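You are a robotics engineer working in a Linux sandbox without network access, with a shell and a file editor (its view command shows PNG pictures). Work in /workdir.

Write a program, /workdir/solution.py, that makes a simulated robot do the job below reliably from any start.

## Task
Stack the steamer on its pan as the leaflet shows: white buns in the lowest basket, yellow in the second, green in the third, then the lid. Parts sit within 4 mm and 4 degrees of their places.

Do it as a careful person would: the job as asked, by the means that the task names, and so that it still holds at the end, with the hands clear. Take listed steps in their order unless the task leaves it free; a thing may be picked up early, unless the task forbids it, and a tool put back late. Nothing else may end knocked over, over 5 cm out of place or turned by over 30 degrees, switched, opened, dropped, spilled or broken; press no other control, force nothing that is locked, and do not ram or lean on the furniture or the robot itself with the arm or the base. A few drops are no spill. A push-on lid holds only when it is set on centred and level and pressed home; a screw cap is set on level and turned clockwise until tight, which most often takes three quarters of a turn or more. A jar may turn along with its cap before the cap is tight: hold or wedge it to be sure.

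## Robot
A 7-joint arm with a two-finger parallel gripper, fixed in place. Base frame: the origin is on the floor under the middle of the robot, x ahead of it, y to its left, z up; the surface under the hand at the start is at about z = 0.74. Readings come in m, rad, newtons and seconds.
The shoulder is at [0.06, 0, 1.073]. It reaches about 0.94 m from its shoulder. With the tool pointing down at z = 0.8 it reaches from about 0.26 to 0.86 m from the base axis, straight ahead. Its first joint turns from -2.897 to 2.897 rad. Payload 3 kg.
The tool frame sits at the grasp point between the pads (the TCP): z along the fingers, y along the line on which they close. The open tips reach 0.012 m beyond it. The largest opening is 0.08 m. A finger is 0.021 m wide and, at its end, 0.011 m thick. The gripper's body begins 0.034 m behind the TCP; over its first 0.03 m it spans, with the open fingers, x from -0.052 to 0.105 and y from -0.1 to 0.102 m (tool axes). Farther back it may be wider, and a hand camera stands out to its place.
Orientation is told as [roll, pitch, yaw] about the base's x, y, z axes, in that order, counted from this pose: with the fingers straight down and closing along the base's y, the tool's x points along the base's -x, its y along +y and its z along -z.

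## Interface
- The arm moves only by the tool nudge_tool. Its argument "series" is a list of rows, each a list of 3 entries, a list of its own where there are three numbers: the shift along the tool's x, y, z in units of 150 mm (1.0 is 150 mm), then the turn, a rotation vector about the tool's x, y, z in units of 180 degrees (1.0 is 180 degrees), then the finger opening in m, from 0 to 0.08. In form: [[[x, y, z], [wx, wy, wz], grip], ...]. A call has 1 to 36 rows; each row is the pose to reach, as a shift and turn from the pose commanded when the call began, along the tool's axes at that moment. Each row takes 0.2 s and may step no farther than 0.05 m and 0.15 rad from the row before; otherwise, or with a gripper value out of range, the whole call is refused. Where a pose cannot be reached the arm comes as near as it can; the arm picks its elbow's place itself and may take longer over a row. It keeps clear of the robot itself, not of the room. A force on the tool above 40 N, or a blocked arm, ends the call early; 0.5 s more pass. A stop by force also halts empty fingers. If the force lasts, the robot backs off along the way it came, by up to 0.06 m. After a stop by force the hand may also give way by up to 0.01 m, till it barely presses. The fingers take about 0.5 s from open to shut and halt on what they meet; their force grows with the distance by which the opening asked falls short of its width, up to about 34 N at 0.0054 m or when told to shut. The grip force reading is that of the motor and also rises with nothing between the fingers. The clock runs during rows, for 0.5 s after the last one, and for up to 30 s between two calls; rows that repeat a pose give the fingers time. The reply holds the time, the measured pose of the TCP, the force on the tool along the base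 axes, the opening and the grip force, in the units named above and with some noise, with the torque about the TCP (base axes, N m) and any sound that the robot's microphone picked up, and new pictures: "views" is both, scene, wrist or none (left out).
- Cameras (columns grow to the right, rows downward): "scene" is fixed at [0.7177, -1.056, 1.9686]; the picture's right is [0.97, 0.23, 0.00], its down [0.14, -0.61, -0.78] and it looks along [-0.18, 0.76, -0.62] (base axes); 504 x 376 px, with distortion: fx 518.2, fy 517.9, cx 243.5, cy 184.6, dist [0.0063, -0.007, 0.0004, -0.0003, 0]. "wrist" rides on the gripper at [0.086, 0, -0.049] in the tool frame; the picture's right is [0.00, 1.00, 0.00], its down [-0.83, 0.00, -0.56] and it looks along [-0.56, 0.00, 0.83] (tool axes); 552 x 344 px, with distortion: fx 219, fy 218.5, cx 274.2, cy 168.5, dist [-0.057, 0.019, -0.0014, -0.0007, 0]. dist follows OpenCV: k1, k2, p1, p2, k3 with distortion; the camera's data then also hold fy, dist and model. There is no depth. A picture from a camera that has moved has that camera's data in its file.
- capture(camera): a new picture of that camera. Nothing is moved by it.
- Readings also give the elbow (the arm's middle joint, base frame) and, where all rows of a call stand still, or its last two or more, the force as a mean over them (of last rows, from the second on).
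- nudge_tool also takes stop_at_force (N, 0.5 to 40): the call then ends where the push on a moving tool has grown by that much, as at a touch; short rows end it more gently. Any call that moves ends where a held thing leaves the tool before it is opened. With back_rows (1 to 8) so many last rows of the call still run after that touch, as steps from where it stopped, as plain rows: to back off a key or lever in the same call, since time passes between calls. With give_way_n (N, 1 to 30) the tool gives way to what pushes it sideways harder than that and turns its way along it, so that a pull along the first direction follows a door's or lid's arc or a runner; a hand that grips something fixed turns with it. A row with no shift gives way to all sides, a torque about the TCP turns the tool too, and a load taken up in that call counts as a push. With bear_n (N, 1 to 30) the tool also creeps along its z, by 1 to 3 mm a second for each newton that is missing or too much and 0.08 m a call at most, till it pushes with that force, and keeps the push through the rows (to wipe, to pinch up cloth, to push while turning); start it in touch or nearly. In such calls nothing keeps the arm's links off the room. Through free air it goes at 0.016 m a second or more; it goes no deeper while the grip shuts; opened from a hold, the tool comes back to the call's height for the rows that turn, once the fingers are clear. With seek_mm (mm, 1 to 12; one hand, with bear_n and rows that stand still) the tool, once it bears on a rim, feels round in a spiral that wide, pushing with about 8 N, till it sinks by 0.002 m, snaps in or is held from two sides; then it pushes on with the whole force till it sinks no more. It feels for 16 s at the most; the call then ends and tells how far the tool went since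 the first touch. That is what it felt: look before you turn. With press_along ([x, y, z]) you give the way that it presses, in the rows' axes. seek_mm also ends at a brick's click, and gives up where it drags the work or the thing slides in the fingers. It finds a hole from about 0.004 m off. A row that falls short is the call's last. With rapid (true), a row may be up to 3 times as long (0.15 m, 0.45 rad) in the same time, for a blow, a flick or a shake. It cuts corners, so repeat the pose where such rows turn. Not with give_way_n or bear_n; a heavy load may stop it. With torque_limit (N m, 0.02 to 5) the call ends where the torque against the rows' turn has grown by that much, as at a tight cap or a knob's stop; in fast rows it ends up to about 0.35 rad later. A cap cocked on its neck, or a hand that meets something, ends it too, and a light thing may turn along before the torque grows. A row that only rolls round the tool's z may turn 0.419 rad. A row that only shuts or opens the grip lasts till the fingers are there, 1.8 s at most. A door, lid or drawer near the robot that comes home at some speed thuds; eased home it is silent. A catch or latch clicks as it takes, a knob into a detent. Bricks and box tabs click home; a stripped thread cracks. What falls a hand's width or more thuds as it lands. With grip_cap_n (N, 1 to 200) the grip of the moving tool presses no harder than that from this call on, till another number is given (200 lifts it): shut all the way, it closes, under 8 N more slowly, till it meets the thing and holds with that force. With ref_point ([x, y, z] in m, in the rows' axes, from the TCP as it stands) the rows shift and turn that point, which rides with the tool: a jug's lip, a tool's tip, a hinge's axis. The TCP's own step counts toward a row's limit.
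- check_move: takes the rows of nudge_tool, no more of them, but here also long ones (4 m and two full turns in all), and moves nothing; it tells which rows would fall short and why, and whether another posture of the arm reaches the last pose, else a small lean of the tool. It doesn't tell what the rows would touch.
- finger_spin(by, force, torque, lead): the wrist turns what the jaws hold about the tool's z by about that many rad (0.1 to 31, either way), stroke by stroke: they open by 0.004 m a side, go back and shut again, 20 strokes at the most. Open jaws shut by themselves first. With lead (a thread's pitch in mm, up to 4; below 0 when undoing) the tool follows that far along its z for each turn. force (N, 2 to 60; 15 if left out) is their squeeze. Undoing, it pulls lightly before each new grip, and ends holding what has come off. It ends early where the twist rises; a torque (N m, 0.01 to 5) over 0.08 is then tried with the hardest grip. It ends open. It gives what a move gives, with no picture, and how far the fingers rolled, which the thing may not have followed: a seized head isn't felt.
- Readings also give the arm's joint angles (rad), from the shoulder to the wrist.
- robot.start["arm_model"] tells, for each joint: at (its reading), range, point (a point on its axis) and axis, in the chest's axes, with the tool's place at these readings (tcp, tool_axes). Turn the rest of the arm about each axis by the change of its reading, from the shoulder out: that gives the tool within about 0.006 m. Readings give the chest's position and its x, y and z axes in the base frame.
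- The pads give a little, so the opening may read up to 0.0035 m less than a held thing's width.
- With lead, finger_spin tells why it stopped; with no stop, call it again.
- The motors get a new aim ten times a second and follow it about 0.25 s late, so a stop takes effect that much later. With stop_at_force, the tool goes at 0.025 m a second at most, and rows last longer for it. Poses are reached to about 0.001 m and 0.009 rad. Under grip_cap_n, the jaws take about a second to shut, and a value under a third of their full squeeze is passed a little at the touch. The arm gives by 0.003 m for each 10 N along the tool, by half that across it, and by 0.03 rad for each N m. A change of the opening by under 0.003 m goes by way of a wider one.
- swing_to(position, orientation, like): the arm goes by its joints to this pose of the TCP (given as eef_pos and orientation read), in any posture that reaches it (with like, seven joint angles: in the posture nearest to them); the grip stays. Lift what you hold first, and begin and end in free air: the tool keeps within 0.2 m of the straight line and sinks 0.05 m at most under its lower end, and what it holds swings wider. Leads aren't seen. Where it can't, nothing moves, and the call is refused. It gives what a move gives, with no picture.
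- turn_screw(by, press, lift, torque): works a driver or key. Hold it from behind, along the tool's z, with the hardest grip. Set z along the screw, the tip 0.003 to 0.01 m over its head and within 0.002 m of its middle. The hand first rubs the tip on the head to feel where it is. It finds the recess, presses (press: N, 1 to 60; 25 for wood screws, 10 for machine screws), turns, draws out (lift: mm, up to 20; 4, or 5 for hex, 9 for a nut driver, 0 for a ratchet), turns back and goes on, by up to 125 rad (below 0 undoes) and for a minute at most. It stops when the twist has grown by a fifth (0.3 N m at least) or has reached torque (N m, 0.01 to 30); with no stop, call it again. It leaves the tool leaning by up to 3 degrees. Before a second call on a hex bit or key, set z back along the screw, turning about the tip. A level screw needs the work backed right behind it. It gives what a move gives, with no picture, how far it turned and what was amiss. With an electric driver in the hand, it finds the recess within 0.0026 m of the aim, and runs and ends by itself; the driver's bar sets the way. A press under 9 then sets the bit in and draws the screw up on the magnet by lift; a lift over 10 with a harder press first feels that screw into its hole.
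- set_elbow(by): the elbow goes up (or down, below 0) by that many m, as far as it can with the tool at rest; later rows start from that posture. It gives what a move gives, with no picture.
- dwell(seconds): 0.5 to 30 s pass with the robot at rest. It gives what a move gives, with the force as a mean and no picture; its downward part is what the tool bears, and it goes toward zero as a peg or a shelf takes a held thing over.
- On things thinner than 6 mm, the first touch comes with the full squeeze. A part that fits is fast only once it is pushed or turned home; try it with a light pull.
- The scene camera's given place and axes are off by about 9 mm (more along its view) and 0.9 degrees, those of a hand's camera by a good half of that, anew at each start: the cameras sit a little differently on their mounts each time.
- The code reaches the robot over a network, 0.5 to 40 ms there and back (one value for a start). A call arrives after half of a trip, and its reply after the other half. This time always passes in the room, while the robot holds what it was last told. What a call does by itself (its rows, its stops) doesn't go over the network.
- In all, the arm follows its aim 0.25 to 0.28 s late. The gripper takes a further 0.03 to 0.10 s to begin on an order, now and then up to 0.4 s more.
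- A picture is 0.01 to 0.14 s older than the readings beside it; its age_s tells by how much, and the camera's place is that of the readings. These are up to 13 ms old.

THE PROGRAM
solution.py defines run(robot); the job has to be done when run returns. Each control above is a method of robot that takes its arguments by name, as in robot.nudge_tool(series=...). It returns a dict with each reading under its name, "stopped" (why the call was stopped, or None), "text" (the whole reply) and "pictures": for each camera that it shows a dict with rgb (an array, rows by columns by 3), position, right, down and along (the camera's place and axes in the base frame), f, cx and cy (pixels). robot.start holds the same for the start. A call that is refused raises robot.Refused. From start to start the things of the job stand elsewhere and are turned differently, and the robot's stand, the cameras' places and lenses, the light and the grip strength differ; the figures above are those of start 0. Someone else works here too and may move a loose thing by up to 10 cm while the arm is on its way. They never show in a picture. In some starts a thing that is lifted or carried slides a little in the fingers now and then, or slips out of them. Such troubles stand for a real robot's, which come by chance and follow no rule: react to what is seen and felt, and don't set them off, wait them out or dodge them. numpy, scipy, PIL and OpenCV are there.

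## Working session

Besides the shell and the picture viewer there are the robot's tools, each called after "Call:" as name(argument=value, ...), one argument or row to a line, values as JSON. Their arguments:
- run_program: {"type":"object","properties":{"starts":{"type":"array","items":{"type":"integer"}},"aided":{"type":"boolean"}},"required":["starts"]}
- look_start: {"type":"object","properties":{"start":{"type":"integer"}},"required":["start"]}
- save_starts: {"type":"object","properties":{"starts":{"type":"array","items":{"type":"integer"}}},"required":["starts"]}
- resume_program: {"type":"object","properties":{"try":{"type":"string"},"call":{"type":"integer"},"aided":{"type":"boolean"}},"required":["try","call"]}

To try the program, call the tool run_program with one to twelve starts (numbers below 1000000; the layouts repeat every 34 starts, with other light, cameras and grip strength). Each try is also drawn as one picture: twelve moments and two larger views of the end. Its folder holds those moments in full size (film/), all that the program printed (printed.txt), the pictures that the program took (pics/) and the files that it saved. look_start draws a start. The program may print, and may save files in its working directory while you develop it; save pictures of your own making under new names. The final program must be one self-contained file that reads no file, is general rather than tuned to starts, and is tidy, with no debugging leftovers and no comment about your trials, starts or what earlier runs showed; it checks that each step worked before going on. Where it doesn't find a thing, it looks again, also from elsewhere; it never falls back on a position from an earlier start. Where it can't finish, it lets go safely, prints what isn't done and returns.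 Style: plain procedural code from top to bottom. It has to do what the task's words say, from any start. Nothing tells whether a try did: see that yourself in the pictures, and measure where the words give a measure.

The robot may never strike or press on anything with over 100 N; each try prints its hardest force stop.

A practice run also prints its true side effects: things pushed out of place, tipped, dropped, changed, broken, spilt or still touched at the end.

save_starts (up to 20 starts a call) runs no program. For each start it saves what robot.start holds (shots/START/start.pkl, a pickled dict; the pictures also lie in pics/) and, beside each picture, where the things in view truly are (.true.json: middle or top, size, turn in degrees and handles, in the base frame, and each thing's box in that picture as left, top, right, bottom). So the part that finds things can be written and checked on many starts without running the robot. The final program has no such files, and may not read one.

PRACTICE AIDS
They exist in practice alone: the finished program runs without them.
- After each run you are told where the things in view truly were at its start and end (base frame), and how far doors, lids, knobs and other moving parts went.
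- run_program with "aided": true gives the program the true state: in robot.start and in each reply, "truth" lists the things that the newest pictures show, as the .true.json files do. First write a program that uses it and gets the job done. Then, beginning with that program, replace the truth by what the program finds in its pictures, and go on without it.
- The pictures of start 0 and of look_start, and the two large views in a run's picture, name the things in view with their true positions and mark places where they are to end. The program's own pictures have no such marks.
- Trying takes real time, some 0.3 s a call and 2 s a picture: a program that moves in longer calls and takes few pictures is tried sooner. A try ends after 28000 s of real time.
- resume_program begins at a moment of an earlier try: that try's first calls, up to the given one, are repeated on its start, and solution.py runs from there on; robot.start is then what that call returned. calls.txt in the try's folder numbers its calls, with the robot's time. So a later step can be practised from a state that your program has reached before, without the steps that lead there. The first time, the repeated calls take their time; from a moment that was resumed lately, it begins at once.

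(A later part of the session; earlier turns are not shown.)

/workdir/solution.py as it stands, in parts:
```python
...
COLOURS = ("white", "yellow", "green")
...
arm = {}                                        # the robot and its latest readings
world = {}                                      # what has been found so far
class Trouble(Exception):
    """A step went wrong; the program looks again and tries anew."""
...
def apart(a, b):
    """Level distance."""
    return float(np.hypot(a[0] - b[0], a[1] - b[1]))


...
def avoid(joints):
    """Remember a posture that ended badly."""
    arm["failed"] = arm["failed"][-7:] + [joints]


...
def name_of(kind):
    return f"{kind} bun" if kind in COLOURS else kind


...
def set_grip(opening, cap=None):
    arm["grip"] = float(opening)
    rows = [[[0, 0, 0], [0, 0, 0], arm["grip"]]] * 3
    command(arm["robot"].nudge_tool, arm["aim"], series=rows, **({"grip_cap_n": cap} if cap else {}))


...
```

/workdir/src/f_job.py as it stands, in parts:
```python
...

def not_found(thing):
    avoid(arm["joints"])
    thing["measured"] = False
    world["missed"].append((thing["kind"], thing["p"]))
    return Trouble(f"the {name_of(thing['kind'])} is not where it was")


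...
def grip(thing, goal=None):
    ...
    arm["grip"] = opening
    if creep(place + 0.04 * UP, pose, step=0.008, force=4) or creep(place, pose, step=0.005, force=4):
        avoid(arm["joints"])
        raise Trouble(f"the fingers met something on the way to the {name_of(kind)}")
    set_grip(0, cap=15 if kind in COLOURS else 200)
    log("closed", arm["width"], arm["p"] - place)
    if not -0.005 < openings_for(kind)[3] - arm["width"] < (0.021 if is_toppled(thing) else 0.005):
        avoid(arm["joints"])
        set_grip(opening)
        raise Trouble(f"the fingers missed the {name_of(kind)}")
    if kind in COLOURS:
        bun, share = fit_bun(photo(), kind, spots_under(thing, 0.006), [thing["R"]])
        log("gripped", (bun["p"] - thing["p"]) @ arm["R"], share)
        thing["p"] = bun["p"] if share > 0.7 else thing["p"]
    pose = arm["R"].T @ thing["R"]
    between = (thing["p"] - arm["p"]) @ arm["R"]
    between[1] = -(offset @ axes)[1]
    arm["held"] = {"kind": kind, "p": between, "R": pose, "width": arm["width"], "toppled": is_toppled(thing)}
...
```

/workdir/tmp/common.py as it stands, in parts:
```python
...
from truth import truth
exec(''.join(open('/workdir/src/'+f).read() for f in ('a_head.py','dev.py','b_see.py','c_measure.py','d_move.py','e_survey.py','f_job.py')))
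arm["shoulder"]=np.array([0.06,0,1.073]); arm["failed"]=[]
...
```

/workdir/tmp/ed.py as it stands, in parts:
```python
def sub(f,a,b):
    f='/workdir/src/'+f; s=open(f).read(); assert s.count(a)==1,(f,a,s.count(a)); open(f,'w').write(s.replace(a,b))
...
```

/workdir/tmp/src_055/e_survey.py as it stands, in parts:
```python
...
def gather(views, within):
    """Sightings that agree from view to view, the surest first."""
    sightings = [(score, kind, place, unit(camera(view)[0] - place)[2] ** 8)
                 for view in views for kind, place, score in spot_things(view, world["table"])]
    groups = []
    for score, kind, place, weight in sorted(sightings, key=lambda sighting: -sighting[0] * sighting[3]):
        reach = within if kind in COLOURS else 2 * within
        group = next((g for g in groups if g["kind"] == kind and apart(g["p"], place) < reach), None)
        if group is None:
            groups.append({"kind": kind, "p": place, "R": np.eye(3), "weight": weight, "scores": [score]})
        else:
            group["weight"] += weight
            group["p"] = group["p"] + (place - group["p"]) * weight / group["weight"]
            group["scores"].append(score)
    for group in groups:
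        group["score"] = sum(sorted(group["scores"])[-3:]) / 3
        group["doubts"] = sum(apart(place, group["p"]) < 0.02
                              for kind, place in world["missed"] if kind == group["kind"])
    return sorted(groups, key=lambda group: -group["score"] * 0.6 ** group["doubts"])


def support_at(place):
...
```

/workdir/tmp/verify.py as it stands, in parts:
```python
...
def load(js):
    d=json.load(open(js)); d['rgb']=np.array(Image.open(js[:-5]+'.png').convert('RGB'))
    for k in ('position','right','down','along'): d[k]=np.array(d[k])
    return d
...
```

```bash
cd /workdir; python3 - <<'E'
import sys; sys.path.insert(0,'tmp')
from ed import *
sub('e_survey.py','''                              for kind, place in world["missed"] if kind == group["kind"])
''','''                              for kind, place in world["missed"] if kind == group["kind"])
        if group["kind"] in COLOURS:
            group["doubts"] += min((apart(group["p"], place) for place in world["area"]), default=0) > 0.12
''')
sub('e_survey.py','''"""Sightings that agree from view to view, the surest first."""''','''"""Sightings that agree from view to view, the surest first; one that misled before or lies far off counts less."""''')
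sub('f_job.py','''def not_found(thing):''','''def not_found(thing, what="is not where it was"):''')
sub('f_job.py','''    return Trouble(f"the {name_of(thing['kind'])} is not where it was")''','''    return Trouble(f"the {name_of(thing['kind'])} {what}")''')
sub('f_job.py','''        avoid(arm["joints"])
        set_grip(opening)
        raise Trouble(f"the fingers missed the {name_of(kind)}")''','''        set_grip(opening)
        raise not_found(thing, "was not between the fingers")''')
E
python3 tmp/strip.py; python3 tmp/lint.py; awk 'length>120' solution.py
```

```text
1860 lines; longest 120
unused ['run']
```

```bash
cd /workdir; cp solution.py tmp/final_062.py; rm -rf tmp/src_062; cp -r src tmp/src_062; diff tmp/final_055.py solution.py | head -220
```

```text
24a25
> LID_PLAY = 0.046                                # how far a bun under the hollow lid can lie from its middle
47a49
> LID_REACH = 0.888                               # from the shoulder to the middle of a lid that is held low
954c956,957
< def swing(place, axes, joints):
---
> def swing(place, axes, joints, halvings=2):
>     """Go to a pose by the joints; a swing that is refused is tried in halves."""
959c962
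<     except arm["robot"].Refused as refusal:
---
>     except arm["robot"].Refused:
961c964,969
<     if stopped:
---
>     if stopped == "refused" and halvings:
>         halfway = (arm["joints"] + joints) / 2
>         places, poses, _ = limbs_at(halfway[None])
>         swing(places[0], poses[0], halfway, halvings - 1)
>         swing(place, axes, joints, halvings - 1)
>     elif stopped:
1038c1046
<     """Sightings that agree from view to view, the surest first."""
---
>     """Sightings that agree from view to view, the surest first; one that misled before or lies far off counts less."""
1054a1063,1064
>         if group["kind"] in COLOURS:
>             group["doubts"] += min((apart(group["p"], place) for place in world["area"]), default=0) > 0.12
1160c1170
< def not_found(thing):
---
> def not_found(thing, what="is not where it was"):
1164c1174
<     return Trouble(f"the {name_of(thing['kind'])} is not where it was")
---
>     return Trouble(f"the {name_of(thing['kind'])} {what}")
1338c1348,1349
<         grips = [([0, side * WALL_R, 0.039], lean, 4 * lean) for side in (-1, 1) for lean in (0, 0.2)]
---
>         grips = [([0, side * WALL_R, 0.039], lean, cost)
>                  for side in (-1, 1) for lean, cost in ((0, 0), (0.2, 0.8), (0.45, 14))]
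1340a1352
>         grips.append(([0, 0, 0.04], 0.7, 4))
1425c1437,1439
<             raise Trouble(f"the {name_of(kind)} is out of reach or hemmed in")
---
>             if kind in COLOURS and not in_stack(thing):
>                 draw_out(thing)
>             raise Trouble(f"the {name_of(kind)} was out of reach or hemmed in")
1442d1455
<         avoid(arm["joints"])
1444c1457
<         raise Trouble(f"the fingers missed the {name_of(kind)}")
---
>         raise not_found(thing, "was not between the fingers")
1507,1508c1520,1526
< def put_aside():
<     """Set the held thing down on the table, where it is easy to take again."""
---
> def in_the_way(place, track):
>     """Whether the lid would touch a bun at this place as it goes along the track."""
>     return any(apart(place, point) < LID_R + BUN_R + 0.005 for point in track)
> 
> 
> def put_aside(track=()):
>     """Set the held thing down on the table, where it is easy to take again and off the lid's track."""
1515a1534
>             cost += 20 * in_the_way(spot, track)
1520a1540
>         world["blocked"] = []
1554a1575,1621
> def lid_track(bun, lid):
>     """The places of the lid that draw a bun under it towards a free spot, to where it is easiest to grip."""
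>     under, best = np.r_[middle_of(bun)[:2], world["table"]], (np.inf, None)
>     rings = obstacles(lid, *[thing for thing in world["loose"] if thing["kind"] in COLOURS])
> 
>     def fits(place):
>         return apart(place, arm["shoulder"]) < LID_REACH and gap_to(place + circle(LID_R, 0), rings).min() > 0
> 
>     starts = [place for lead in np.arange(0.035, 0.063, 0.003) for place in under + circle(lead, 0.02) if fits(place)]
>     for spot, pull in itertools.product(free_spots(BUN_R) if starts else [], (0.035, 0.06, 0.09)):
>         end = under + (LID_PLAY + pull) * unit(spot - under) + 0.02 * UP
>         track = np.linspace(min(starts, key=lambda place: 3 * apart(place, under) + apart(place, end)), end, 6)
>         shift = end - LID_PLAY * unit(end - track[0]) - 0.02 * UP - under
>         if all(map(fits, track)) and gap_to((under + shift + 0.008 * UP)[None], rings)[0] > BUN_R:
>             cost = choose_grip({**bun, "p": bun["p"] + shift}, rings)[0] + 40 * apart(track[0], end)
>             cost += 2 * sum(in_the_way(other["p"], track) for other in world["loose"])
>             best = min(best, (cost, track), key=lambda option: option[0])
>     if best[1] is None:
>         raise Trouble(f"the {name_of(bun['kind'])} can't be fetched from where it lies")
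>     return best[1]
> 
> 
> def draw_out(bun):
>     """Fetch a bun that the fingers can't get round: cup the lid over it and draw it onto open ground."""
>     measure_again(bun, [look_at(middle_of(bun), 0.2, (0.6, 0.42, 0.2))])
>     lid, turns = loose("lid")[0], all_turns(72)
>     track = lid_track(bun, lid)
>     for other in without(world["loose"], bun):
>         if other["kind"] in COLOURS and in_the_way(other["p"], track):
>             if np.isfinite(choose_grip(other, obstacles(other))[0]):
>                 take(other)
>                 put_aside(track)
>     find_lid(lid)
>     take(lid, (track[0], np.eye(3), 36))
>     cost, i = choose_turn(track[0], turns)
>     if np.isfinite(cost):
>         tool, pose = held_at(track[0], turns[i])
>         travel(pull_in_reach(tool + 0.055 * UP, pose, margin=0.001), pose)
>         measure_held()
>         tool, pose = held_at(track[0], turns[i])
>         if not creep(tool + 0.02 * UP, pose, step=0.004, force=3):
>             creep(tool, pose, step=0.001, force=2)
>         glide(arm["p"] + track[-1] - track[0], pose, step=0.003, force=6)
>         rise(0.04, step=0.005)
>     put_aside()
> 
> 
1636c1703,1707
<     basket = put(seat, turns[choose_turn(seat, turns)[1]])
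---
>     cost, best = choose_turn(seat, turns)
>     if not np.isfinite(cost):
>         put_aside()
>         return
>     basket = put(seat, turns[best])
```

Call:
run_program(
  starts=[286,287,288,289,290,291,292,293,294,295,296,297],
)

```text
start 286: the program ran to its end; ended at 777 s after 454 calls; force stops 0; side effects: none; picture: runs/062_start286/film.png
truly, at the start (base frame, m): steamer pan middle [0.18, 0.45, 0.775], turned 0.0 degrees; steamer basket middle [-0.031, 0.431, 0.766], turned 5.0 degrees; white bun middle [0.426, 0.369, 0.756], turned -21.0 degrees; white bun middle [0.517, 0.374, 0.756], turned 129.0 degrees; white bun middle [0.491, 0.728, 0.756], turned 73.0 degrees; steamer basket middle [-0.242, 0.553, 0.766], turned -114.0 degrees; yellow bun middle [0.461, 0.49, 0.76], turned -42.0 degrees; yellow bun middle [0.325, 0.713, 0.756], turned -93.0 degrees; yellow bun middle [0.405, 0.717, 0.756], turned 73.0 degrees; steamer basket middle [-0.015, 0.64, 0.766], turned 80.0 degrees; green bun middle [0.308, 0.387, 0.756], turned -1.0 degrees; green bun middle [0.345, 0.55, 0.76], turned 84.0 degrees; green bun middle [0.497, 0.625, 0.76], turned -100.0 degrees; woven lid middle [0.2, 0.657, 0.763], turned -3.0 degrees
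truly, at the end (base frame, m): steamer pan middle [0.18, 0.45, 0.775], turned 0.0 degrees; steamer basket middle [0.181, 0.45, 0.828], turned 0.0 degrees; steamer basket middle [0.18, 0.45, 0.916], turned -180.0 degrees; steamer basket middle [0.18, 0.449, 0.872], turned 0.0 degrees; woven lid middle [0.18, 0.449, 0.957], turned 0.0 degrees
The steamer is stacked.

start 287: the program ran to its end; ended at 703 s after 418 calls; force stops 0; side effects: none; picture: runs/062_start287/film.png
truly, at the start (base frame, m): steamer pan middle [0.38, -0.193, 0.775], turned -86.0 degrees; steamer basket middle [0.378, 0.01, 0.766], turned -87.0 degrees; white bun middle [0.308, -0.54, 0.756], turned -168.0 degrees; white bun middle [0.308, -0.359, 0.756], turned -100.0 degrees; white bun middle [0.67, -0.385, 0.756], turned 34.0 degrees; steamer basket middle [0.454, 0.294, 0.766], turned 13.0 degrees; yellow bun middle [0.305, -0.46, 0.756], turned -30.0 degrees; yellow bun middle [0.413, -0.582, 0.756], turned -94.0 degrees; yellow bun middle [0.663, -0.518, 0.756], turned -121.0 degrees; steamer basket middle [0.563, 0.085, 0.766], turned -1.0 degrees; green bun middle [0.43, -0.485, 0.76], turned -56.0 degrees; green bun middle [0.534, -0.465, 0.76], turned -151.0 degrees; green bun middle [0.575, -0.379, 0.76], turned 74.0 degrees; woven lid middle [0.605, -0.206, 0.763], turned 178.0 degrees; bun tray middle [0.5, -0.415, 0.746], turned -90.0 degrees
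truly, at the end (base frame, m): steamer pan middle [0.38, -0.193, 0.775], turned -86.0 degrees; steamer basket middle [0.38, -0.193, 0.828], turned -86.0 degrees; steamer basket middle [0.38, -0.193, 0.916], turned -86.0 degrees; steamer basket middle [0.38, -0.193, 0.872], turned -85.0 degrees; woven lid middle [0.38, -0.194, 0.957], turned -175.0 degrees
The steamer is stacked.

start 288: the program ran to its end; ended at 815 s after 488 calls; force stops 0; side effects: none; picture: runs/062_start288/film.png
truly, at the start (base frame, m): steamer pan middle [0.19, 0.433, 0.775], turned -44.0 degrees; steamer basket middle [0.058, 0.567, 0.766], turned -42.0 degrees; white bun middle [0.336, 0.343, 0.76], turned -45.0 degrees; white bun middle [0.621, 0.412, 0.756], turned -169.0 degrees; white bun middle [0.436, 0.445, 0.76], turned 136.0 degrees; steamer basket middle [-0.103, 0.684, 0.766], turned -54.0 degrees; yellow bun middle [0.415, 0.248, 0.76], turned 175.0 degrees; yellow bun middle [0.265, 0.276, 0.756], turned 62.0 degrees; yellow bun middle [0.545, 0.459, 0.756], turned -55.0 degrees; steamer basket middle [0.191, 0.725, 0.766], turned 39.0 degrees; green bun middle [0.563, 0.208, 0.756], turned -51.0 degrees; green bun middle [0.352, 0.19, 0.756], turned 57.0 degrees; green bun middle [0.484, 0.392, 0.76], turned 89.0 degrees; woven lid middle [0.356, 0.592, 0.763], turned -53.0 degrees; bun tray middle [0.435, 0.343, 0.746], turned -45.0 degrees
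truly, at the end (base frame, m): steamer pan middle [0.19, 0.433, 0.775], turned -44.0 degrees; steamer basket middle [0.19, 0.435, 0.828], turned -44.0 degrees; steamer basket middle [0.19, 0.434, 0.916], turned -44.0 degrees; steamer basket middle [0.189, 0.435, 0.872], turned -44.0 degrees; woven lid middle [0.19, 0.434, 0.957], turned -44.0 degrees
truly, parts that move: light switch rocker turns from -7 (shut) to 7 (open) degrees: -7 at the start, -7 to -7 on the way, -7 at the end
Looking again: the green bun slipped out.
The steamer is stacked.

start 289: the program ran to its end; ended at 757 s after 455 calls; force stops 0; side effects: none; picture: runs/062_start289/film.png
truly, at the start (base frame, m): steamer pan middle [0.244, 0.457, 0.775], turned -2.0 degrees; steamer basket middle [0.044, 0.418, 0.766], turned -1.0 degrees; white bun middle [0.394, 0.365, 0.756], turned 88.0 degrees; white bun middle [0.636, 0.576, 0.756], turned 169.0 degrees; white bun middle [0.535, 0.62, 0.76], turned 100.0 degrees; steamer basket middle [-0.24, 0.494, 0.766], turned 127.0 degrees; yellow bun middle [0.641, 0.448, 0.756], turned 11.0 degrees; yellow bun middle [0.505, 0.542, 0.76], turned 32.0 degrees; yellow bun middle [0.423, 0.624, 0.76], turned 179.0 degrees; steamer basket middle [0.023, 0.656, 0.766], turned 82.0 degrees; green bun middle [0.501, 0.375, 0.756], turned 45.0 degrees; green bun middle [0.466, 0.465, 0.76], turned -10.0 degrees; green bun middle [0.455, 0.714, 0.756], turned -57.0 degrees; woven lid middle [0.244, 0.681, 0.763], turned 2.0 degrees
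truly, at the end (base frame, m): steamer pan middle [0.244, 0.457, 0.775], turned -2.0 degrees; steamer basket middle [0.244, 0.457, 0.828], turned -2.0 degrees; steamer basket middle [0.244, 0.458, 0.916], turned -1.0 degrees; steamer basket middle [0.244, 0.457, 0.872], turned 178.0 degrees; woven lid middle [0.244, 0.457, 0.957], turned -1.0 degrees
Looking again: the white bun is not where it was.
The steamer is stacked.

start 290: the program ran to its end; ended at 808 s after 486 calls; force stops 0; side effects: none; picture: runs/062_start290/film.png
truly, at the start (base frame, m): steamer pan middle [0.289, 0.38, 0.775], turned 3.0 degrees; steamer basket middle [0.083, 0.395, 0.766], turned 0.0 degrees; white bun middle [0.445, 0.43, 0.76], turned 0.0 degrees; white bun middle [0.457, 0.312, 0.756], turned 175.0 degrees; white bun middle [0.684, 0.553, 0.756], turned 88.0 degrees; steamer basket middle [-0.108, 0.479, 0.766], turned 59.0 degrees; yellow bun middle [0.665, 0.423, 0.756], turned 41.0 degrees; yellow bun middle [0.634, 0.66, 0.756], turned -71.0 degrees; yellow bun middle [0.438, 0.55, 0.76], turned 6.0 degrees; steamer basket middle [0.085, 0.59, 0.766], turned 80.0 degrees; green bun middle [0.572, 0.296, 0.756], turned -9.0 degrees; green bun middle [0.56, 0.516, 0.76], turned 68.0 degrees; green bun middle [0.464, 0.665, 0.756], turned -7.0 degrees; woven lid middle [0.282, 0.61, 0.763], turned 6.0 degrees; leaflet middle [0.36, 0.817, 0.873], turned 0.0 degrees
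truly, at the end (base frame, m): steamer pan middle [0.289, 0.38, 0.775], turned 3.0 degrees; steamer basket middle [0.289, 0.381, 0.828], turned 3.0 degrees; steamer basket middle [0.289, 0.38, 0.916], turned 3.0 degrees; steamer basket middle [0.289, 0.38, 0.872], turned 3.0 degrees; woven lid middle [0.289, 0.38, 0.957], turned 2.0 degrees
Looking again: the yellow bun was not between the fingers.
The steamer is stacked.

start 291: the program ran to its end; ended at 699 s after 427 calls; force stops 0; side effects: none; picture: runs/062_start291/film.png
truly, at the start (base frame, m): steamer pan middle [0.387, -0.19, 0.775], turned -87.0 degrees; steamer basket middle [0.368, 0.015, 0.766], turned -77.0 degrees; white bun middle [0.329, -0.383, 0.756], turned -125.0 degrees; white bun middle [0.509, -0.57, 0.756], turned 30.0 degrees; white bun middle [0.57, -0.485, 0.76], turned 10.0 degrees; steamer basket middle [0.525, 0.289, 0.766], turned 33.0 degrees; yellow bun middle [0.306, -0.499, 0.756], turned 33.0 degrees; yellow bun middle [0.5, -0.485, 0.76], turned -23.0 degrees; yellow bun middle [0.57, -0.345, 0.76], turned 27.0 degrees; steamer basket middle [0.631, 0.031, 0.766], turned -32.0 degrees; green bun middle [0.391, -0.585, 0.756], turned -5.0 degrees; green bun middle [0.671, -0.36, 0.756], turned -36.0 degrees; green bun middle [0.612, -0.595, 0.756], turned 152.0 degrees; woven lid middle [0.606, -0.184, 0.763], turned -92.0 degrees
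truly, at the end (base frame, m): steamer pan middle [0.387, -0.19, 0.775], turned -87.0 degrees; steamer basket middle [0.387, -0.19, 0.828], turned -87.0 degrees; steamer basket middle [0.387, -0.19, 0.916], turned -87.0 degrees; steamer basket middle [0.387, -0.19, 0.872], turned -87.0 degrees; woven lid middle [0.387, -0.19, 0.957], turned -87.0 degrees
The steamer is stacked.

start 292: the program ran to its end; ended at 838 s after 513 calls; force stops 0; side effects: none; picture: runs/062_start292/film.png
truly, at the start (base frame, m): steamer pan middle [0.495, 0.158, 0.775], turned -43.0 degrees; steamer basket middle [0.332, 0.278, 0.766], turned -31.0 degrees; white bun middle [0.538, 0.002, 0.756], turned 73.0 degrees; white bun middle [0.926, 0.057, 0.756], turned -35.0 degrees; white bun middle [0.71, 0.171, 0.76], turned -99.0 degrees; steamer basket middle [0.198, 0.582, 0.766], turned -162.0 degrees; yellow bun middle [0.59, -0.074, 0.756], turned -86.0 degrees; yellow bun middle [0.808, 0.19, 0.756], turned 111.0 degrees; yellow bun middle [0.76, 0.252, 0.756], turned -33.0 degrees; steamer basket middle [0.479, 0.437, 0.766], turned 36.0 degrees; green bun middle [0.698, -0.114, 0.756], turned -27.0 degrees; green bun middle [0.64, 0.103, 0.76], turned 62.0 degrees; green bun middle [0.885, 0.144, 0.756], turned -12.0 degrees; woven lid middle [0.636, 0.308, 0.763], turned -45.0 degrees
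truly, at the end (base frame, m): steamer pan middle [0.495, 0.158, 0.775], turned -43.0 degrees; steamer basket middle [0.495, 0.158, 0.828], turned -44.0 degrees; steamer basket middle [0.494, 0.158, 0.916], turned 136.0 degrees; steamer basket middle [0.495, 0.158, 0.872], turned -43.0 degrees; woven lid middle [0.495, 0.158, 0.957], turned -44.0 degrees
Looking again: the yellow bun is not where it was.
The steamer is stacked.

start 293: the program ran to its end; ended at 787 s after 479 calls; force stops 0; side effects: none; picture: runs/062_start293/film.png
truly, at the start (base frame, m): steamer pan middle [0.339, 0.368, 0.775], turned -45.0 degrees; steamer basket middle [0.168, 0.487, 0.766], turned -50.0 degrees; white bun middle [0.389, 0.244, 0.756], turned -138.0 degrees; white bun middle [0.631, 0.243, 0.76], turned -33.0 degrees; white bun middle [0.735, 0.362, 0.756], turned -57.0 degrees; steamer basket middle [0.12, 0.768, 0.766], turned 22.0 degrees; yellow bun middle [0.526, 0.225, 0.76], turned -27.0 degrees; yellow bun middle [0.421, 0.147, 0.756], turned 163.0 degrees; yellow bun middle [0.574, 0.374, 0.76], turned 73.0 degrees; steamer basket middle [0.335, 0.647, 0.766], turned 26.0 degrees; green bun middle [0.653, 0.121, 0.756], turned -144.0 degrees; green bun middle [0.533, 0.078, 0.756], turned 13.0 degrees; green bun middle [0.773, 0.23, 0.756], turned -118.0 degrees; woven lid middle [0.515, 0.512, 0.763], turned -45.0 degrees; bun tray middle [0.575, 0.275, 0.746], turned -44.0 degrees
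truly, at the end (base frame, m): steamer pan middle [0.339, 0.368, 0.775], turned -45.0 degrees; steamer basket middle [0.34, 0.367, 0.828], turned -45.0 degrees; steamer basket middle [0.34, 0.368, 0.916], turned -45.0 degrees; steamer basket middle [0.34, 0.368, 0.872], turned -45.0 degrees; woven lid middle [0.34, 0.368, 0.957], turned -45.0 degrees
Looking again: the lid is not where it was.
The steamer is stacked.

start 294: the program ran to its end; ended at 877 s after 524 calls; force stops 0; side effects: none; picture: runs/062_start294/film.png
truly, at the start (base frame, m): steamer pan middle [0.339, 0.438, 0.775], turned -45.0 degrees; steamer basket middle [0.169, 0.587, 0.766], turned -33.0 degrees; white bun middle [0.365, 0.259, 0.756], turned -35.0 degrees; white bun middle [0.658, 0.208, 0.756], turned 59.0 degrees; white bun middle [0.799, 0.356, 0.756], turned -79.0 degrees; steamer basket middle [0.062, 0.811, 0.766], turned 20.0 degrees; yellow bun middle [0.527, 0.293, 0.76], turned -28.0 degrees; yellow bun middle [0.492, 0.195, 0.756], turned 90.0 degrees; yellow bun middle [0.629, 0.511, 0.756], turned 145.0 degrees; steamer basket middle [0.338, 0.74, 0.766], turned 33.0 degrees; green bun middle [0.576, 0.244, 0.76], turned -11.0 degrees; green bun middle [0.666, 0.371, 0.76], turned 95.0 degrees; green bun middle [0.704, 0.467, 0.756], turned -61.0 degrees; woven lid middle [0.51, 0.578, 0.763], turned -47.0 degrees
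truly, at the end (base frame, m): steamer pan middle [0.339, 0.438, 0.775], turned -45.0 degrees; steamer basket middle [0.339, 0.439, 0.828], turned -45.0 degrees; steamer basket middle [0.339, 0.439, 0.916], turned -45.0 degrees; steamer basket middle [0.339, 0.439, 0.872], turned -45.0 degrees; woven lid middle [0.338, 0.439, 0.957], turned -45.0 degrees
Looking again: the basket is not where it was.
Looking again: the white bun slipped out.
The steamer is stacked.

start 295: the program ran to its end; ended at 771 s after 447 calls; force stops 0; side effects: none; picture: runs/062_start295/film.png
truly, at the start (base frame, m): steamer pan middle [0.23, 0.45, 0.775], turned 0.0 degrees; steamer basket middle [0.012, 0.408, 0.766], turned 11.0 degrees; white bun middle [0.455, 0.365, 0.756], turned 178.0 degrees; white bun middle [0.465, 0.55, 0.76], turned 50.0 degrees; white bun middle [0.507, 0.7, 0.756], turned 169.0 degrees; steamer basket middle [-0.193, 0.538, 0.766], turned -171.0 degrees; yellow bun middle [0.534, 0.353, 0.756], turned 15.0 degrees; yellow bun middle [0.535, 0.55, 0.76], turned 67.0 degrees; yellow bun middle [0.395, 0.62, 0.76], turned 117.0 degrees; steamer basket middle [0.034, 0.685, 0.766], turned 92.0 degrees; green bun middle [0.377, 0.356, 0.756], turned -121.0 degrees; green bun middle [0.395, 0.55, 0.76], turned 84.0 degrees; green bun middle [0.395, 0.702, 0.756], turned -132.0 degrees; woven lid middle [0.224, 0.661, 0.763], turned -3.0 degrees
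truly, at the end (base frame, m): steamer pan middle [0.23, 0.45, 0.775], turned 0.0 degrees; steamer basket middle [0.23, 0.45, 0.828], turned 0.0 degrees; steamer basket middle [0.231, 0.45, 0.916], turned 180.0 degrees; steamer basket middle [0.231, 0.45, 0.872], turned 0.0 degrees; woven lid middle [0.231, 0.45, 0.957], turned 0.0 degrees
Looking again: the yellow bun is not where it was.
The steamer is stacked.

start 296: the program ran to its end; ended at 781 s after 461 calls; force stops 0; side effects: none; picture: runs/062_start296/film.png
truly, at the start (base frame, m): steamer pan middle [0.201, 0.427, 0.775], turned -49.0 degrees; steamer basket middle [0.036, 0.56, 0.766], turned -52.0 degrees; white bun middle [0.253, 0.238, 0.756], turned 111.0 degrees; white bun middle [0.576, 0.429, 0.756], turned -51.0 degrees; white bun middle [0.522, 0.511, 0.756], turned -49.0 degrees; steamer basket middle [-0.144, 0.755, 0.766], turned -115.0 degrees; yellow bun middle [0.385, 0.293, 0.76], turned -28.0 degrees; yellow bun middle [0.598, 0.253, 0.756], turned 47.0 degrees; yellow bun middle [0.666, 0.355, 0.756], turned -132.0 degrees; steamer basket middle [0.161, 0.738, 0.766], turned 46.0 degrees; green bun middle [0.398, 0.162, 0.756], turned -8.0 degrees; green bun middle [0.52, 0.201, 0.756], turned -135.0 degrees; green bun middle [0.484, 0.392, 0.76], turned 89.0 degrees; woven lid middle [0.355, 0.582, 0.763], turned -53.0 degrees; bun tray middle [0.435, 0.343, 0.746], turned -45.0 degrees
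truly, at the end (base frame, m): steamer pan middle [0.201, 0.427, 0.775], turned -49.0 degrees; steamer basket middle [0.202, 0.427, 0.828], turned -48.0 degrees; steamer basket middle [0.201, 0.426, 0.916], turned 132.0 degrees; steamer basket middle [0.202, 0.426, 0.872], turned -48.0 degrees; woven lid middle [0.201, 0.426, 0.957], turned -48.0 degrees
truly, parts that move: light switch rocker turns from -7 (shut) to 7 (open) degrees: -7 at the start, -7 to -7 on the way, -7 at the end
Looking again: the yellow bun is not where it was.
The steamer is stacked.

start 297: the program ran to its end; ended at 688 s after 422 calls; force stops 0; side effects: none; picture: runs/062_start297/film.png
truly, at the start (base frame, m): steamer pan middle [0.424, -0.18, 0.775], turned -91.0 degrees; steamer basket middle [0.415, 0.055, 0.766], turned -100.0 degrees; white bun middle [0.48, -0.345, 0.76], turned -90.0 degrees; white bun middle [0.371, -0.34, 0.756], turned -39.0 degrees; white bun middle [0.609, -0.33, 0.76], turned -141.0 degrees; steamer basket middle [0.657, 0.249, 0.766], turned -143.0 degrees; yellow bun middle [0.496, -0.45, 0.76], turned -177.0 degrees; yellow bun middle [0.513, -0.582, 0.756], turned 54.0 degrees; yellow bun middle [0.715, -0.319, 0.756], turned -95.0 degrees; steamer basket middle [0.623, 0.011, 0.766], turned -4.0 degrees; green bun middle [0.411, -0.557, 0.756], turned -155.0 degrees; green bun middle [0.644, -0.573, 0.756], turned 94.0 degrees; green bun middle [0.717, -0.395, 0.756], turned 93.0 degrees; woven lid middle [0.677, -0.182, 0.763], turned -89.0 degrees; leaflet middle [0.87, -0.258, 0.873], turned -90.0 degrees
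truly, at the end (base frame, m): steamer pan middle [0.424, -0.18, 0.775], turned -91.0 degrees; steamer basket middle [0.423, -0.18, 0.828], turned -91.0 degrees; steamer basket middle [0.424, -0.18, 0.916], turned 89.0 degrees; steamer basket middle [0.424, -0.18, 0.872], turned -91.0 degrees; woven lid middle [0.424, -0.18, 0.957], turned -91.0 degrees
The steamer is stacked.
```

```bash
cd /workdir; cmp solution.py tmp/final_062.py && echo same; cat tmp/verify.py; timeout 550 python3 tmp/verify.py 062 286:0.18,0.45,0 287:0.38,-0.193,-86 288:0.19,0.433,-44 289:0.244,0.457,-2 290:0.289,0.38,3 291:0.387,-0.19,-87 292:0.495,0.158,-43 293:0.339,0.368,-45 294:0.339,0.438,-45 295:0.23,0.45,0 296:0.201,0.427,-49 297:0.424,-0.18,-91 2>&1 | cut -c1-220 | head -60
```

```text
same
"""last look into each basket of final-build tries: sheet + measured misses.  usage: verify.py prefix start:x,y,yaw ..."""
import sys, json, glob, os
exec(open('/workdir/tmp/final_048.py').read())
from PIL import Image
def load(js):
    d=json.load(open(js)); d['rgb']=np.array(Image.open(js[:-5]+'.png').convert('RGB'))
    for k in ('position','right','down','along'): d[k]=np.array(d[k])
    return d
def view_of(d):
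    ax=np.array([d['right'],d['down'],d['along']]).T
    tool=ax@np.array([[0,1,0],[-CAMERA_ALONG[2],0,CAMERA_ALONG[0]],CAMERA_ALONG])
    return make_view(d,d['position']-tool@CAMERA_AT,0.08)
tiles=[]
for arg in sys.argv[2:]:
    s,v=arg.split(':'); x,y,yaw=map(float,v.split(','))
    run=glob.glob(f'/workdir/runs/{sys.argv[1]}*_start{s}')[-1]
    P=np.array([x,y,.74]); ax=turn_z(np.radians(yaw+90)); ax=ax if ax[:,0]@P>0 else ax@turn_z(np.pi)
    js=sorted(glob.glob(run+'/pics/*_wrist.json'),key=lambda f:int(os.path.basename(f).split('_')[0]))
    world.update(mount=np.zeros(6),table=.74,gains=white_balance(load(js[1])))
    row=[]; text=[]
    for L,colour in enumerate(COLOURS):
        base=P+(PAN_SEAT+L*BASKET_SEAT)*UP; liner=base+LINER_H*UP; last=None
        for f in js:
            d=json.load(open(f)); eye=np.array(d['position']); a=np.array(d['along'])
            if abs(np.linalg.norm(eye-liner)-.15)<.008 and unit(liner-eye)@a>.97: last=f
        d=load(last); view=view_of(d)
        pose=next(filter(None,(measure_basket(view,[(base+dz*UP,ax@turn_z(np.pi/2))],least=8) for dz in (0,-.004,.004))),None)
        if pose is None: pose=(base,ax); text.append('no liner')
        b={'kind':'basket','p':pose[0],'R':turn_z(yaw_of(pose[1]))}
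        goals=b['p']+circle(BUN_RING,LINER_H,3)@ax.T
        buns=buns_in(view,b,colour)
        text.append(colour[0]+' '+' '.join(f"{1000*min(apart(u['p'],g) for g in goals):.1f}"+('T' if is_toppled(u) else '') for u in buns))
        grid=plane_grid(b['p']+(LINER_H+BUN_WAIST)*UP,.085,.0008,ax)
        img=cv2.remap(d['rgb'],project(view,grid).astype(np.float32),None,cv2.INTER_CUBIC).copy()
        c=len(grid)//2
        for g in circle(BUN_RING,0,3): cv2.circle(img,(int(round(c+g[0]/.0008)),int(round(c+g[1]/.0008))),int((BUN_R+.004)/.0008),(255,0,0),1,cv2.LINE_AA)
        cv2.putText(img,f"{s} #{os.path.basename(last).split('_')[0]}",(3,13),0,.45,(0,0,255),1,cv2.LINE_AA); row.append(img)
    print(s,' | '.join(text)); tiles.append(np.hstack(row))
if len(tiles)%2: tiles.append(tiles[0]*0)
Image.fromarray(np.vstack([np.hstack(tiles[i:i+2]) for i in range(0,len(tiles),2)])).save('/workdir/tmp/a.png')
286 w 0.7 1.7 1.9 | y 0.5 0.2 0.3 | g 0.8 1.2 1.4
287 w 1.2 1.6 1.1 | y 0.5 1.8 0.3 | g 0.4 0.6 0.4
288 w 1.4 1.9 0.4 | y 1.5 0.5 0.5 | g 0.8 0.3 1.2
289 w 1.0 0.5 1.2 | y 0.9 1.0 0.5 | g 0.6 0.6 0.7
290 w 2.0 0.7 1.1 | y 0.6 0.4 0.8 | g 0.6 0.6 0.9
291 w 1.0 0.5 1.4 | y 1.3 0.5 0.7 | g 1.4 0.3 0.7
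292 w 1.4 0.7 1.4 | y 1.0 0.3 0.2 | g 1.0 0.4 0.2
293 w 0.4 1.9 1.7 | y 0.7 1.1 1.0 | g 0.6 0.4 1.1
294 w 1.5 1.6 0.9 | y 0.6 0.8 0.6 | no liner | g 
295 w 1.2 0.1 0.8 | y 1.1 0.7 0.7 | g 0.5 0.4 0.4
296 w 0.7 0.2 0.6 | y 1.0 0.7 1.0 | g 1.4 0.7 0.9
297 w 0.1 0.8 0.6 | y 0.3 1.3 0.3 | g 0.5 0.8 0.8
```

View /workdir/tmp/a.png

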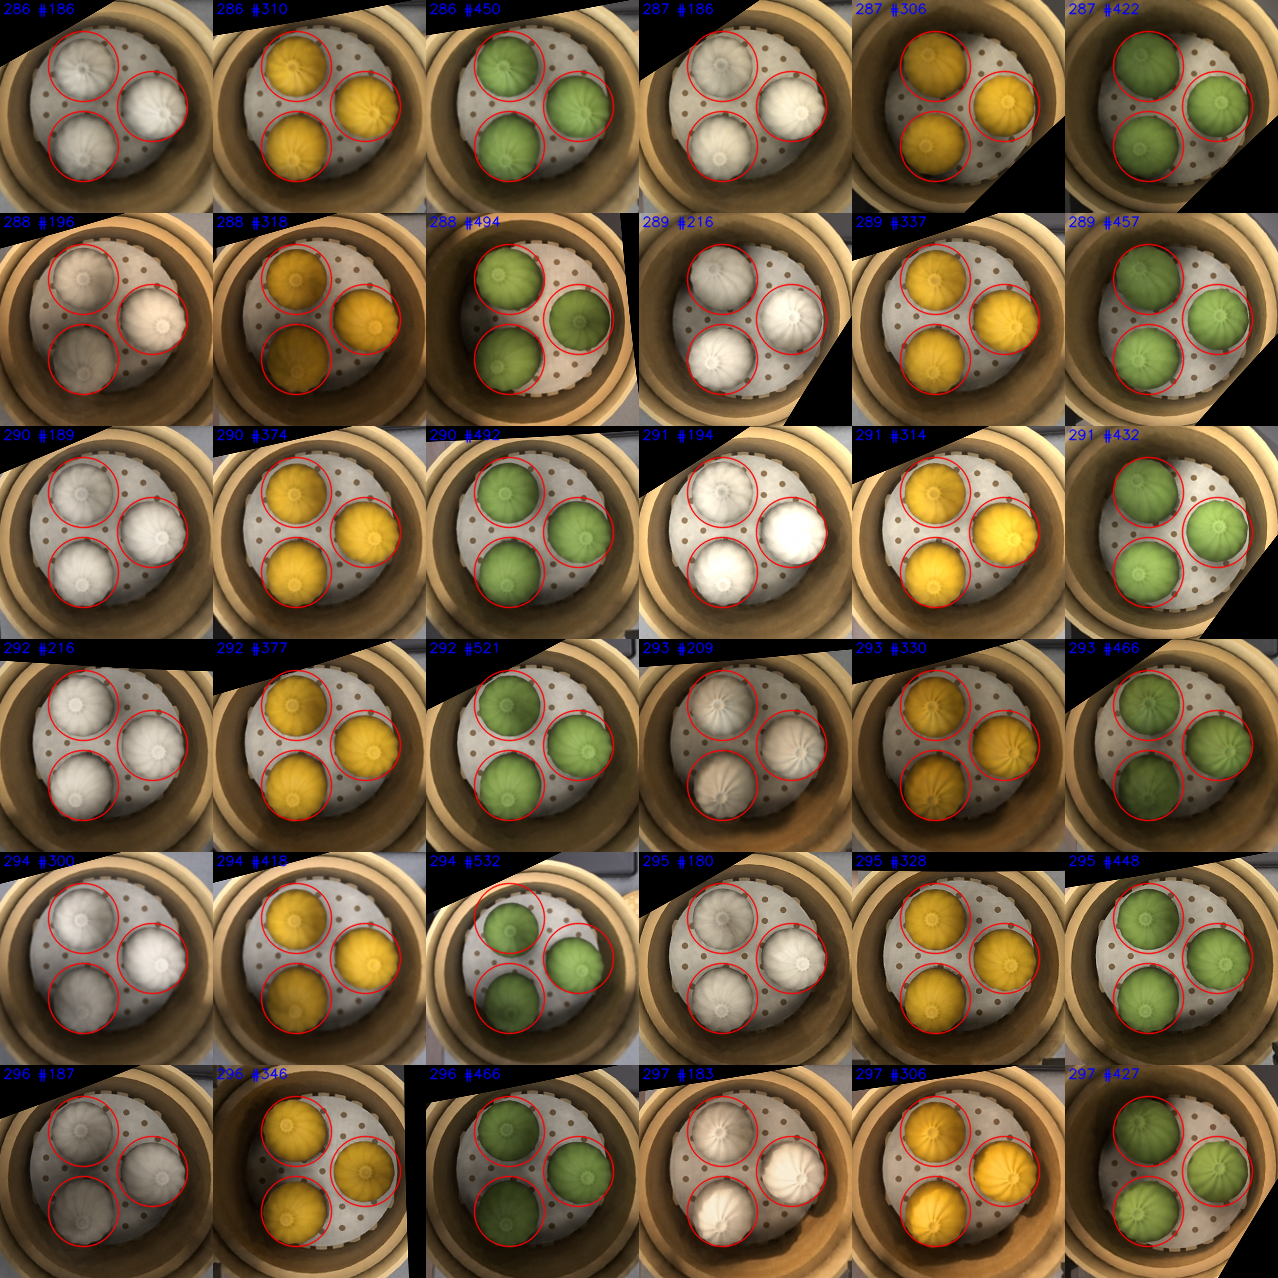

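```bash
cd /workdir; python3 - <<'E'
import json,glob,os,numpy as np
run='runs/062_start294'
js=sorted(glob.glob(run+'/pics/*_wrist.json'),key=lambda f:int(os.path.basename(f).split('_')[0]))
liner=np.array([0.339,0.438,0.74+0.062+2*0.044+0.0104])
for f in js[-16:]:
    d=json.load(open(f)); eye=np.array(d['position']); a=np.array(d['along'])
    v=liner-eye; print(os.path.basename(f), round(np.linalg.norm(v),3), round(v@a/np.linalg.norm(v),3))
E
```

```text
439_wrist.json 0.178 0.908
450_wrist.json 0.147 0.982
455_wrist.json 0.369 0.391
461_wrist.json 0.379 0.229
477_wrist.json 0.147 0.982
482_wrist.json 0.287 -0.278
487_wrist.json 0.299 -0.462
503_wrist.json 0.147 0.983
510_wrist.json 0.375 0.02
515_wrist.json 0.384 -0.147
532_wrist.json 0.147 0.981
538_wrist.json 0.22 -0.035
541_wrist.json 0.148 -0.385
551_wrist.json 0.21 0.995
563_wrist.json 0.193 0.984
574_wrist.json 0.354 1.0
```

```bash
cd /workdir; python3 - <<'E'
from PIL import Image
import json
run='runs/062_start294/pics/'
ims=[Image.open(run+f'{n}_wrist.png').convert('RGB') for n in (477,503,532,551)]
W,H=ims[0].size
o=Image.new('RGB',(2*W,2*H))
for i,im in enumerate(ims): o.paste(im,((i%2)*W,(i//2)*H))
o.save('tmp/b.png')
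for n in (477,503,532):
    d=json.load(open(run+f'{n}_wrist.json')); print(n,{k:d[k] for k in d if k in('position','along','right','f','cx','cy','age_s')})
E
sed -n 455,480p runs/062_start294/calls.txt
```

```text
477 {'position': [0.3137, 0.4198, 1.0442], 'right': [-0.6454, 0.7638, -0.003], 'along': [0.3003, 0.2501, -0.9205], 'f': 219.0, 'cx': 274.2, 'cy': 168.5, 'age_s': 0.036}
503 {'position': [0.3709, 0.4408, 1.0438], 'right': [-0.0021, -1.0, 0.0028], 'along': [-0.3902, -0.0017, -0.9207], 'f': 219.0, 'cx': 274.2, 'cy': 168.5, 'age_s': 0.044}
532 {'position': [0.3496, 0.4103, 1.0444], 'right': [-0.9393, -0.3429, 0.0004], 'along': [-0.1334, 0.3642, -0.9217], 'f': 219.0, 'cx': 274.2, 'cy': 168.5, 'age_s': 0.025}
455 765.5 s dwell
456 765.5 s capture
457 769.5 s swing_to
458 772.8 s swing_to
459 776.0 s swing_to
460 777.1 s swing_to
461 778.1 s dwell
462 778.1 s capture
463 780.7 s nudge_tool
464 783.7 s nudge_tool
465 786.6 s nudge_tool
466 787.7 s dwell
467 787.7 s capture
468 789.7 s nudge_tool
469 791.4 s nudge_tool
470 792.6 s swing_to
471 795.1 s swing_to
472 797.6 s swing_to
473 799.1 s nudge_tool
474 801.5 s nudge_tool
475 803.2 s nudge_tool
476 804.7 s nudge_tool
477 806.0 s nudge_tool
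478 808.6 s nudge_tool
479 810.1 s nudge_tool
480 811.4 s nudge_tool
```

View /workdir/tmp/b.png

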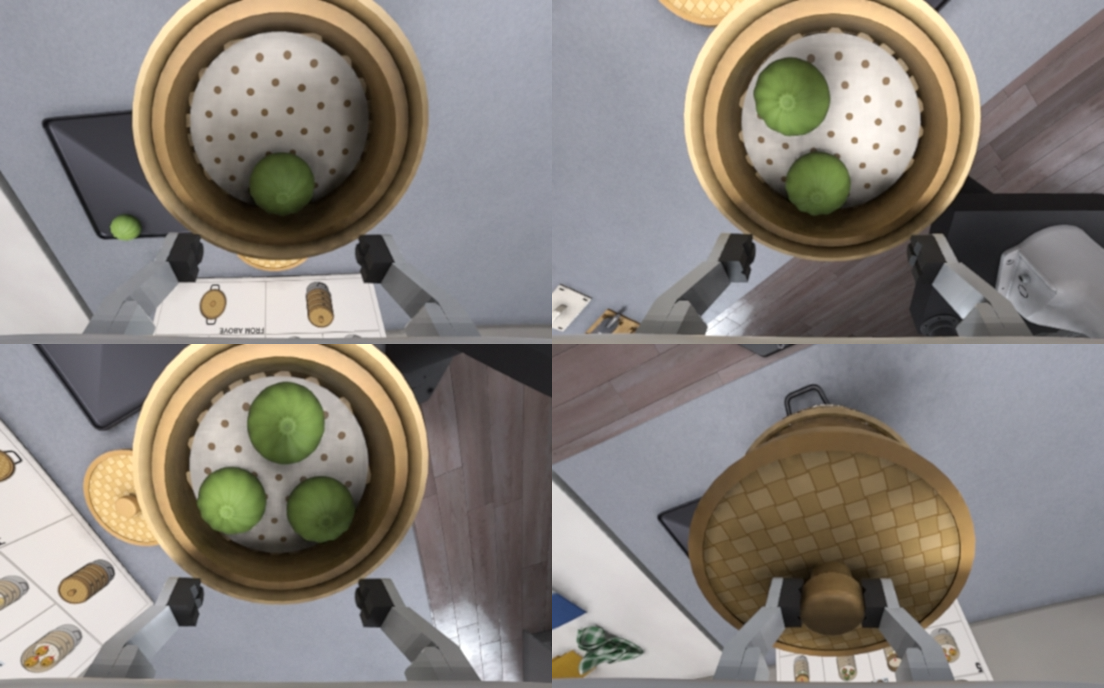

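```bash
cd /workdir; sed -i 's/for dz in (0,-.004,.004))/for dz in (0,-.004,.004,-.008,.008,-.012,.012,-.016,.016,-.02,.02))/; s/    print(s,/    print(s,round(1000*(pose[0][2]-base[2]),1),/' tmp/verify.py; python3 tmp/verify.py 062 294:0.339,0.438,-45 2>&1 | cut -c1-200 | head; for s in 286 287 288 289 290 291 292 293 294 295 296 297; do echo $s $(grep -c . runs/062_start$s/printed.txt) $(tail -1 runs/062_start$s/printed.txt); done; grep -nE "#|open\(|pickle|truth|log\(" solution.py | cut -c1-150 | head -60
```

```text
294 -13.7 w 1.5 1.6 0.9 | y 0.6 0.8 0.6 | g 0.4 0.8 0.8
286 1 The steamer is stacked.
287 1 The steamer is stacked.
288 2 The steamer is stacked.
289 2 The steamer is stacked.
290 2 The steamer is stacked.
291 1 The steamer is stacked.
292 2 The steamer is stacked.
293 2 The steamer is stacked.
294 3 The steamer is stacked.
295 2 The steamer is stacked.
296 2 The steamer is stacked.
297 1 The steamer is stacked.
17:# The parts. Heights count from a part's underside.
18:RIM_R = 0.0815                                  # collar of the pan and of a basket
22:WALL_R, WALL_FACETS = 0.074, 16                 # where the fingers pinch a basket
23:STITCH_PITCH = np.radians(4.1)                  # between the three dark lines on each quarter of its collar
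25:LID_PLAY = 0.046                                # how far a bun under the hollow lid can lie from its middle
27:BUN_RING = 0.0365                               # the buns' distance from a basket's middle
35:BUN_PROFILE = np.array([                        # (radius, height)
38:BUN_RESTS = np.radians([93, 152, 180])          # tilts at which a toppled bun stays
39:BUN_LEANS = np.radians([35, 65, 122])           # and those between, where something props it
40:PLEATS, PLEAT_TWIST = 12, 20.0                  # on a bun's top; the twist is in rad for each m of radius
43:# The robot.
47:BUN_GRIPS = (                                   # a bun's waist in the tool's x and z, and what that grip costs
49:LID_REACH = 0.888                               # from the shoulder to the middle of a lid that is held low
50:RIGHTING_LEANS = np.arange(-9, 17) / 10         # of the hand, as it lets go of a toppled bun
51:MAST, MAST_R = np.array([-0.18, 0.17]), 0.03    # the pole on the robot's stand
52:CLEAR_OF_MAST = 1.7                             # up to this turn of the first joint
57:SPAN_MIN, SPAN_MAX = 0.226, 0.7155              # from the shoulder to the wrist
60:HAND_BALLS = np.array(                          # (x, y, z, radius) in the tool's axes
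63:HAND_CORNERS = np.array(                        # points on the hand's underside and sides
68:FOREARM_BALLS = np.array(                       # from the wrist: y along its hinge, z along the forearm
72:MAX_STALLS = 18                                 # steps without headway before the program gives up
74:arm = {}                                        # the robot and its latest readings
75:world = {}                                      # what has been found so far
82:# ---------------------------------------------------------------- geometry
137:# ---------------------------------------------------------------- pictures
151:    logs = np.log(rgb + glare[..., None] * (raw - rgb) + 6)
161:        "light": np.log(rgb.mean(axis=2) + 6),
254:# ---------------------------------------------------------------- finding things from above
366:# ---------------------------------------------------------------- measuring from close by
678:# ---------------------------------------------------------------- the arm and what it could touch
847:# ---------------------------------------------------------------- moving
1014:# ---------------------------------------------------------------- the survey
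1168:# ---------------------------------------------------------------- close looks
1322:# ---------------------------------------------------------------- choosing how to hold things
1422:# ---------------------------------------------------------------- taking and putting
1622:# ---------------------------------------------------------------- the job
```

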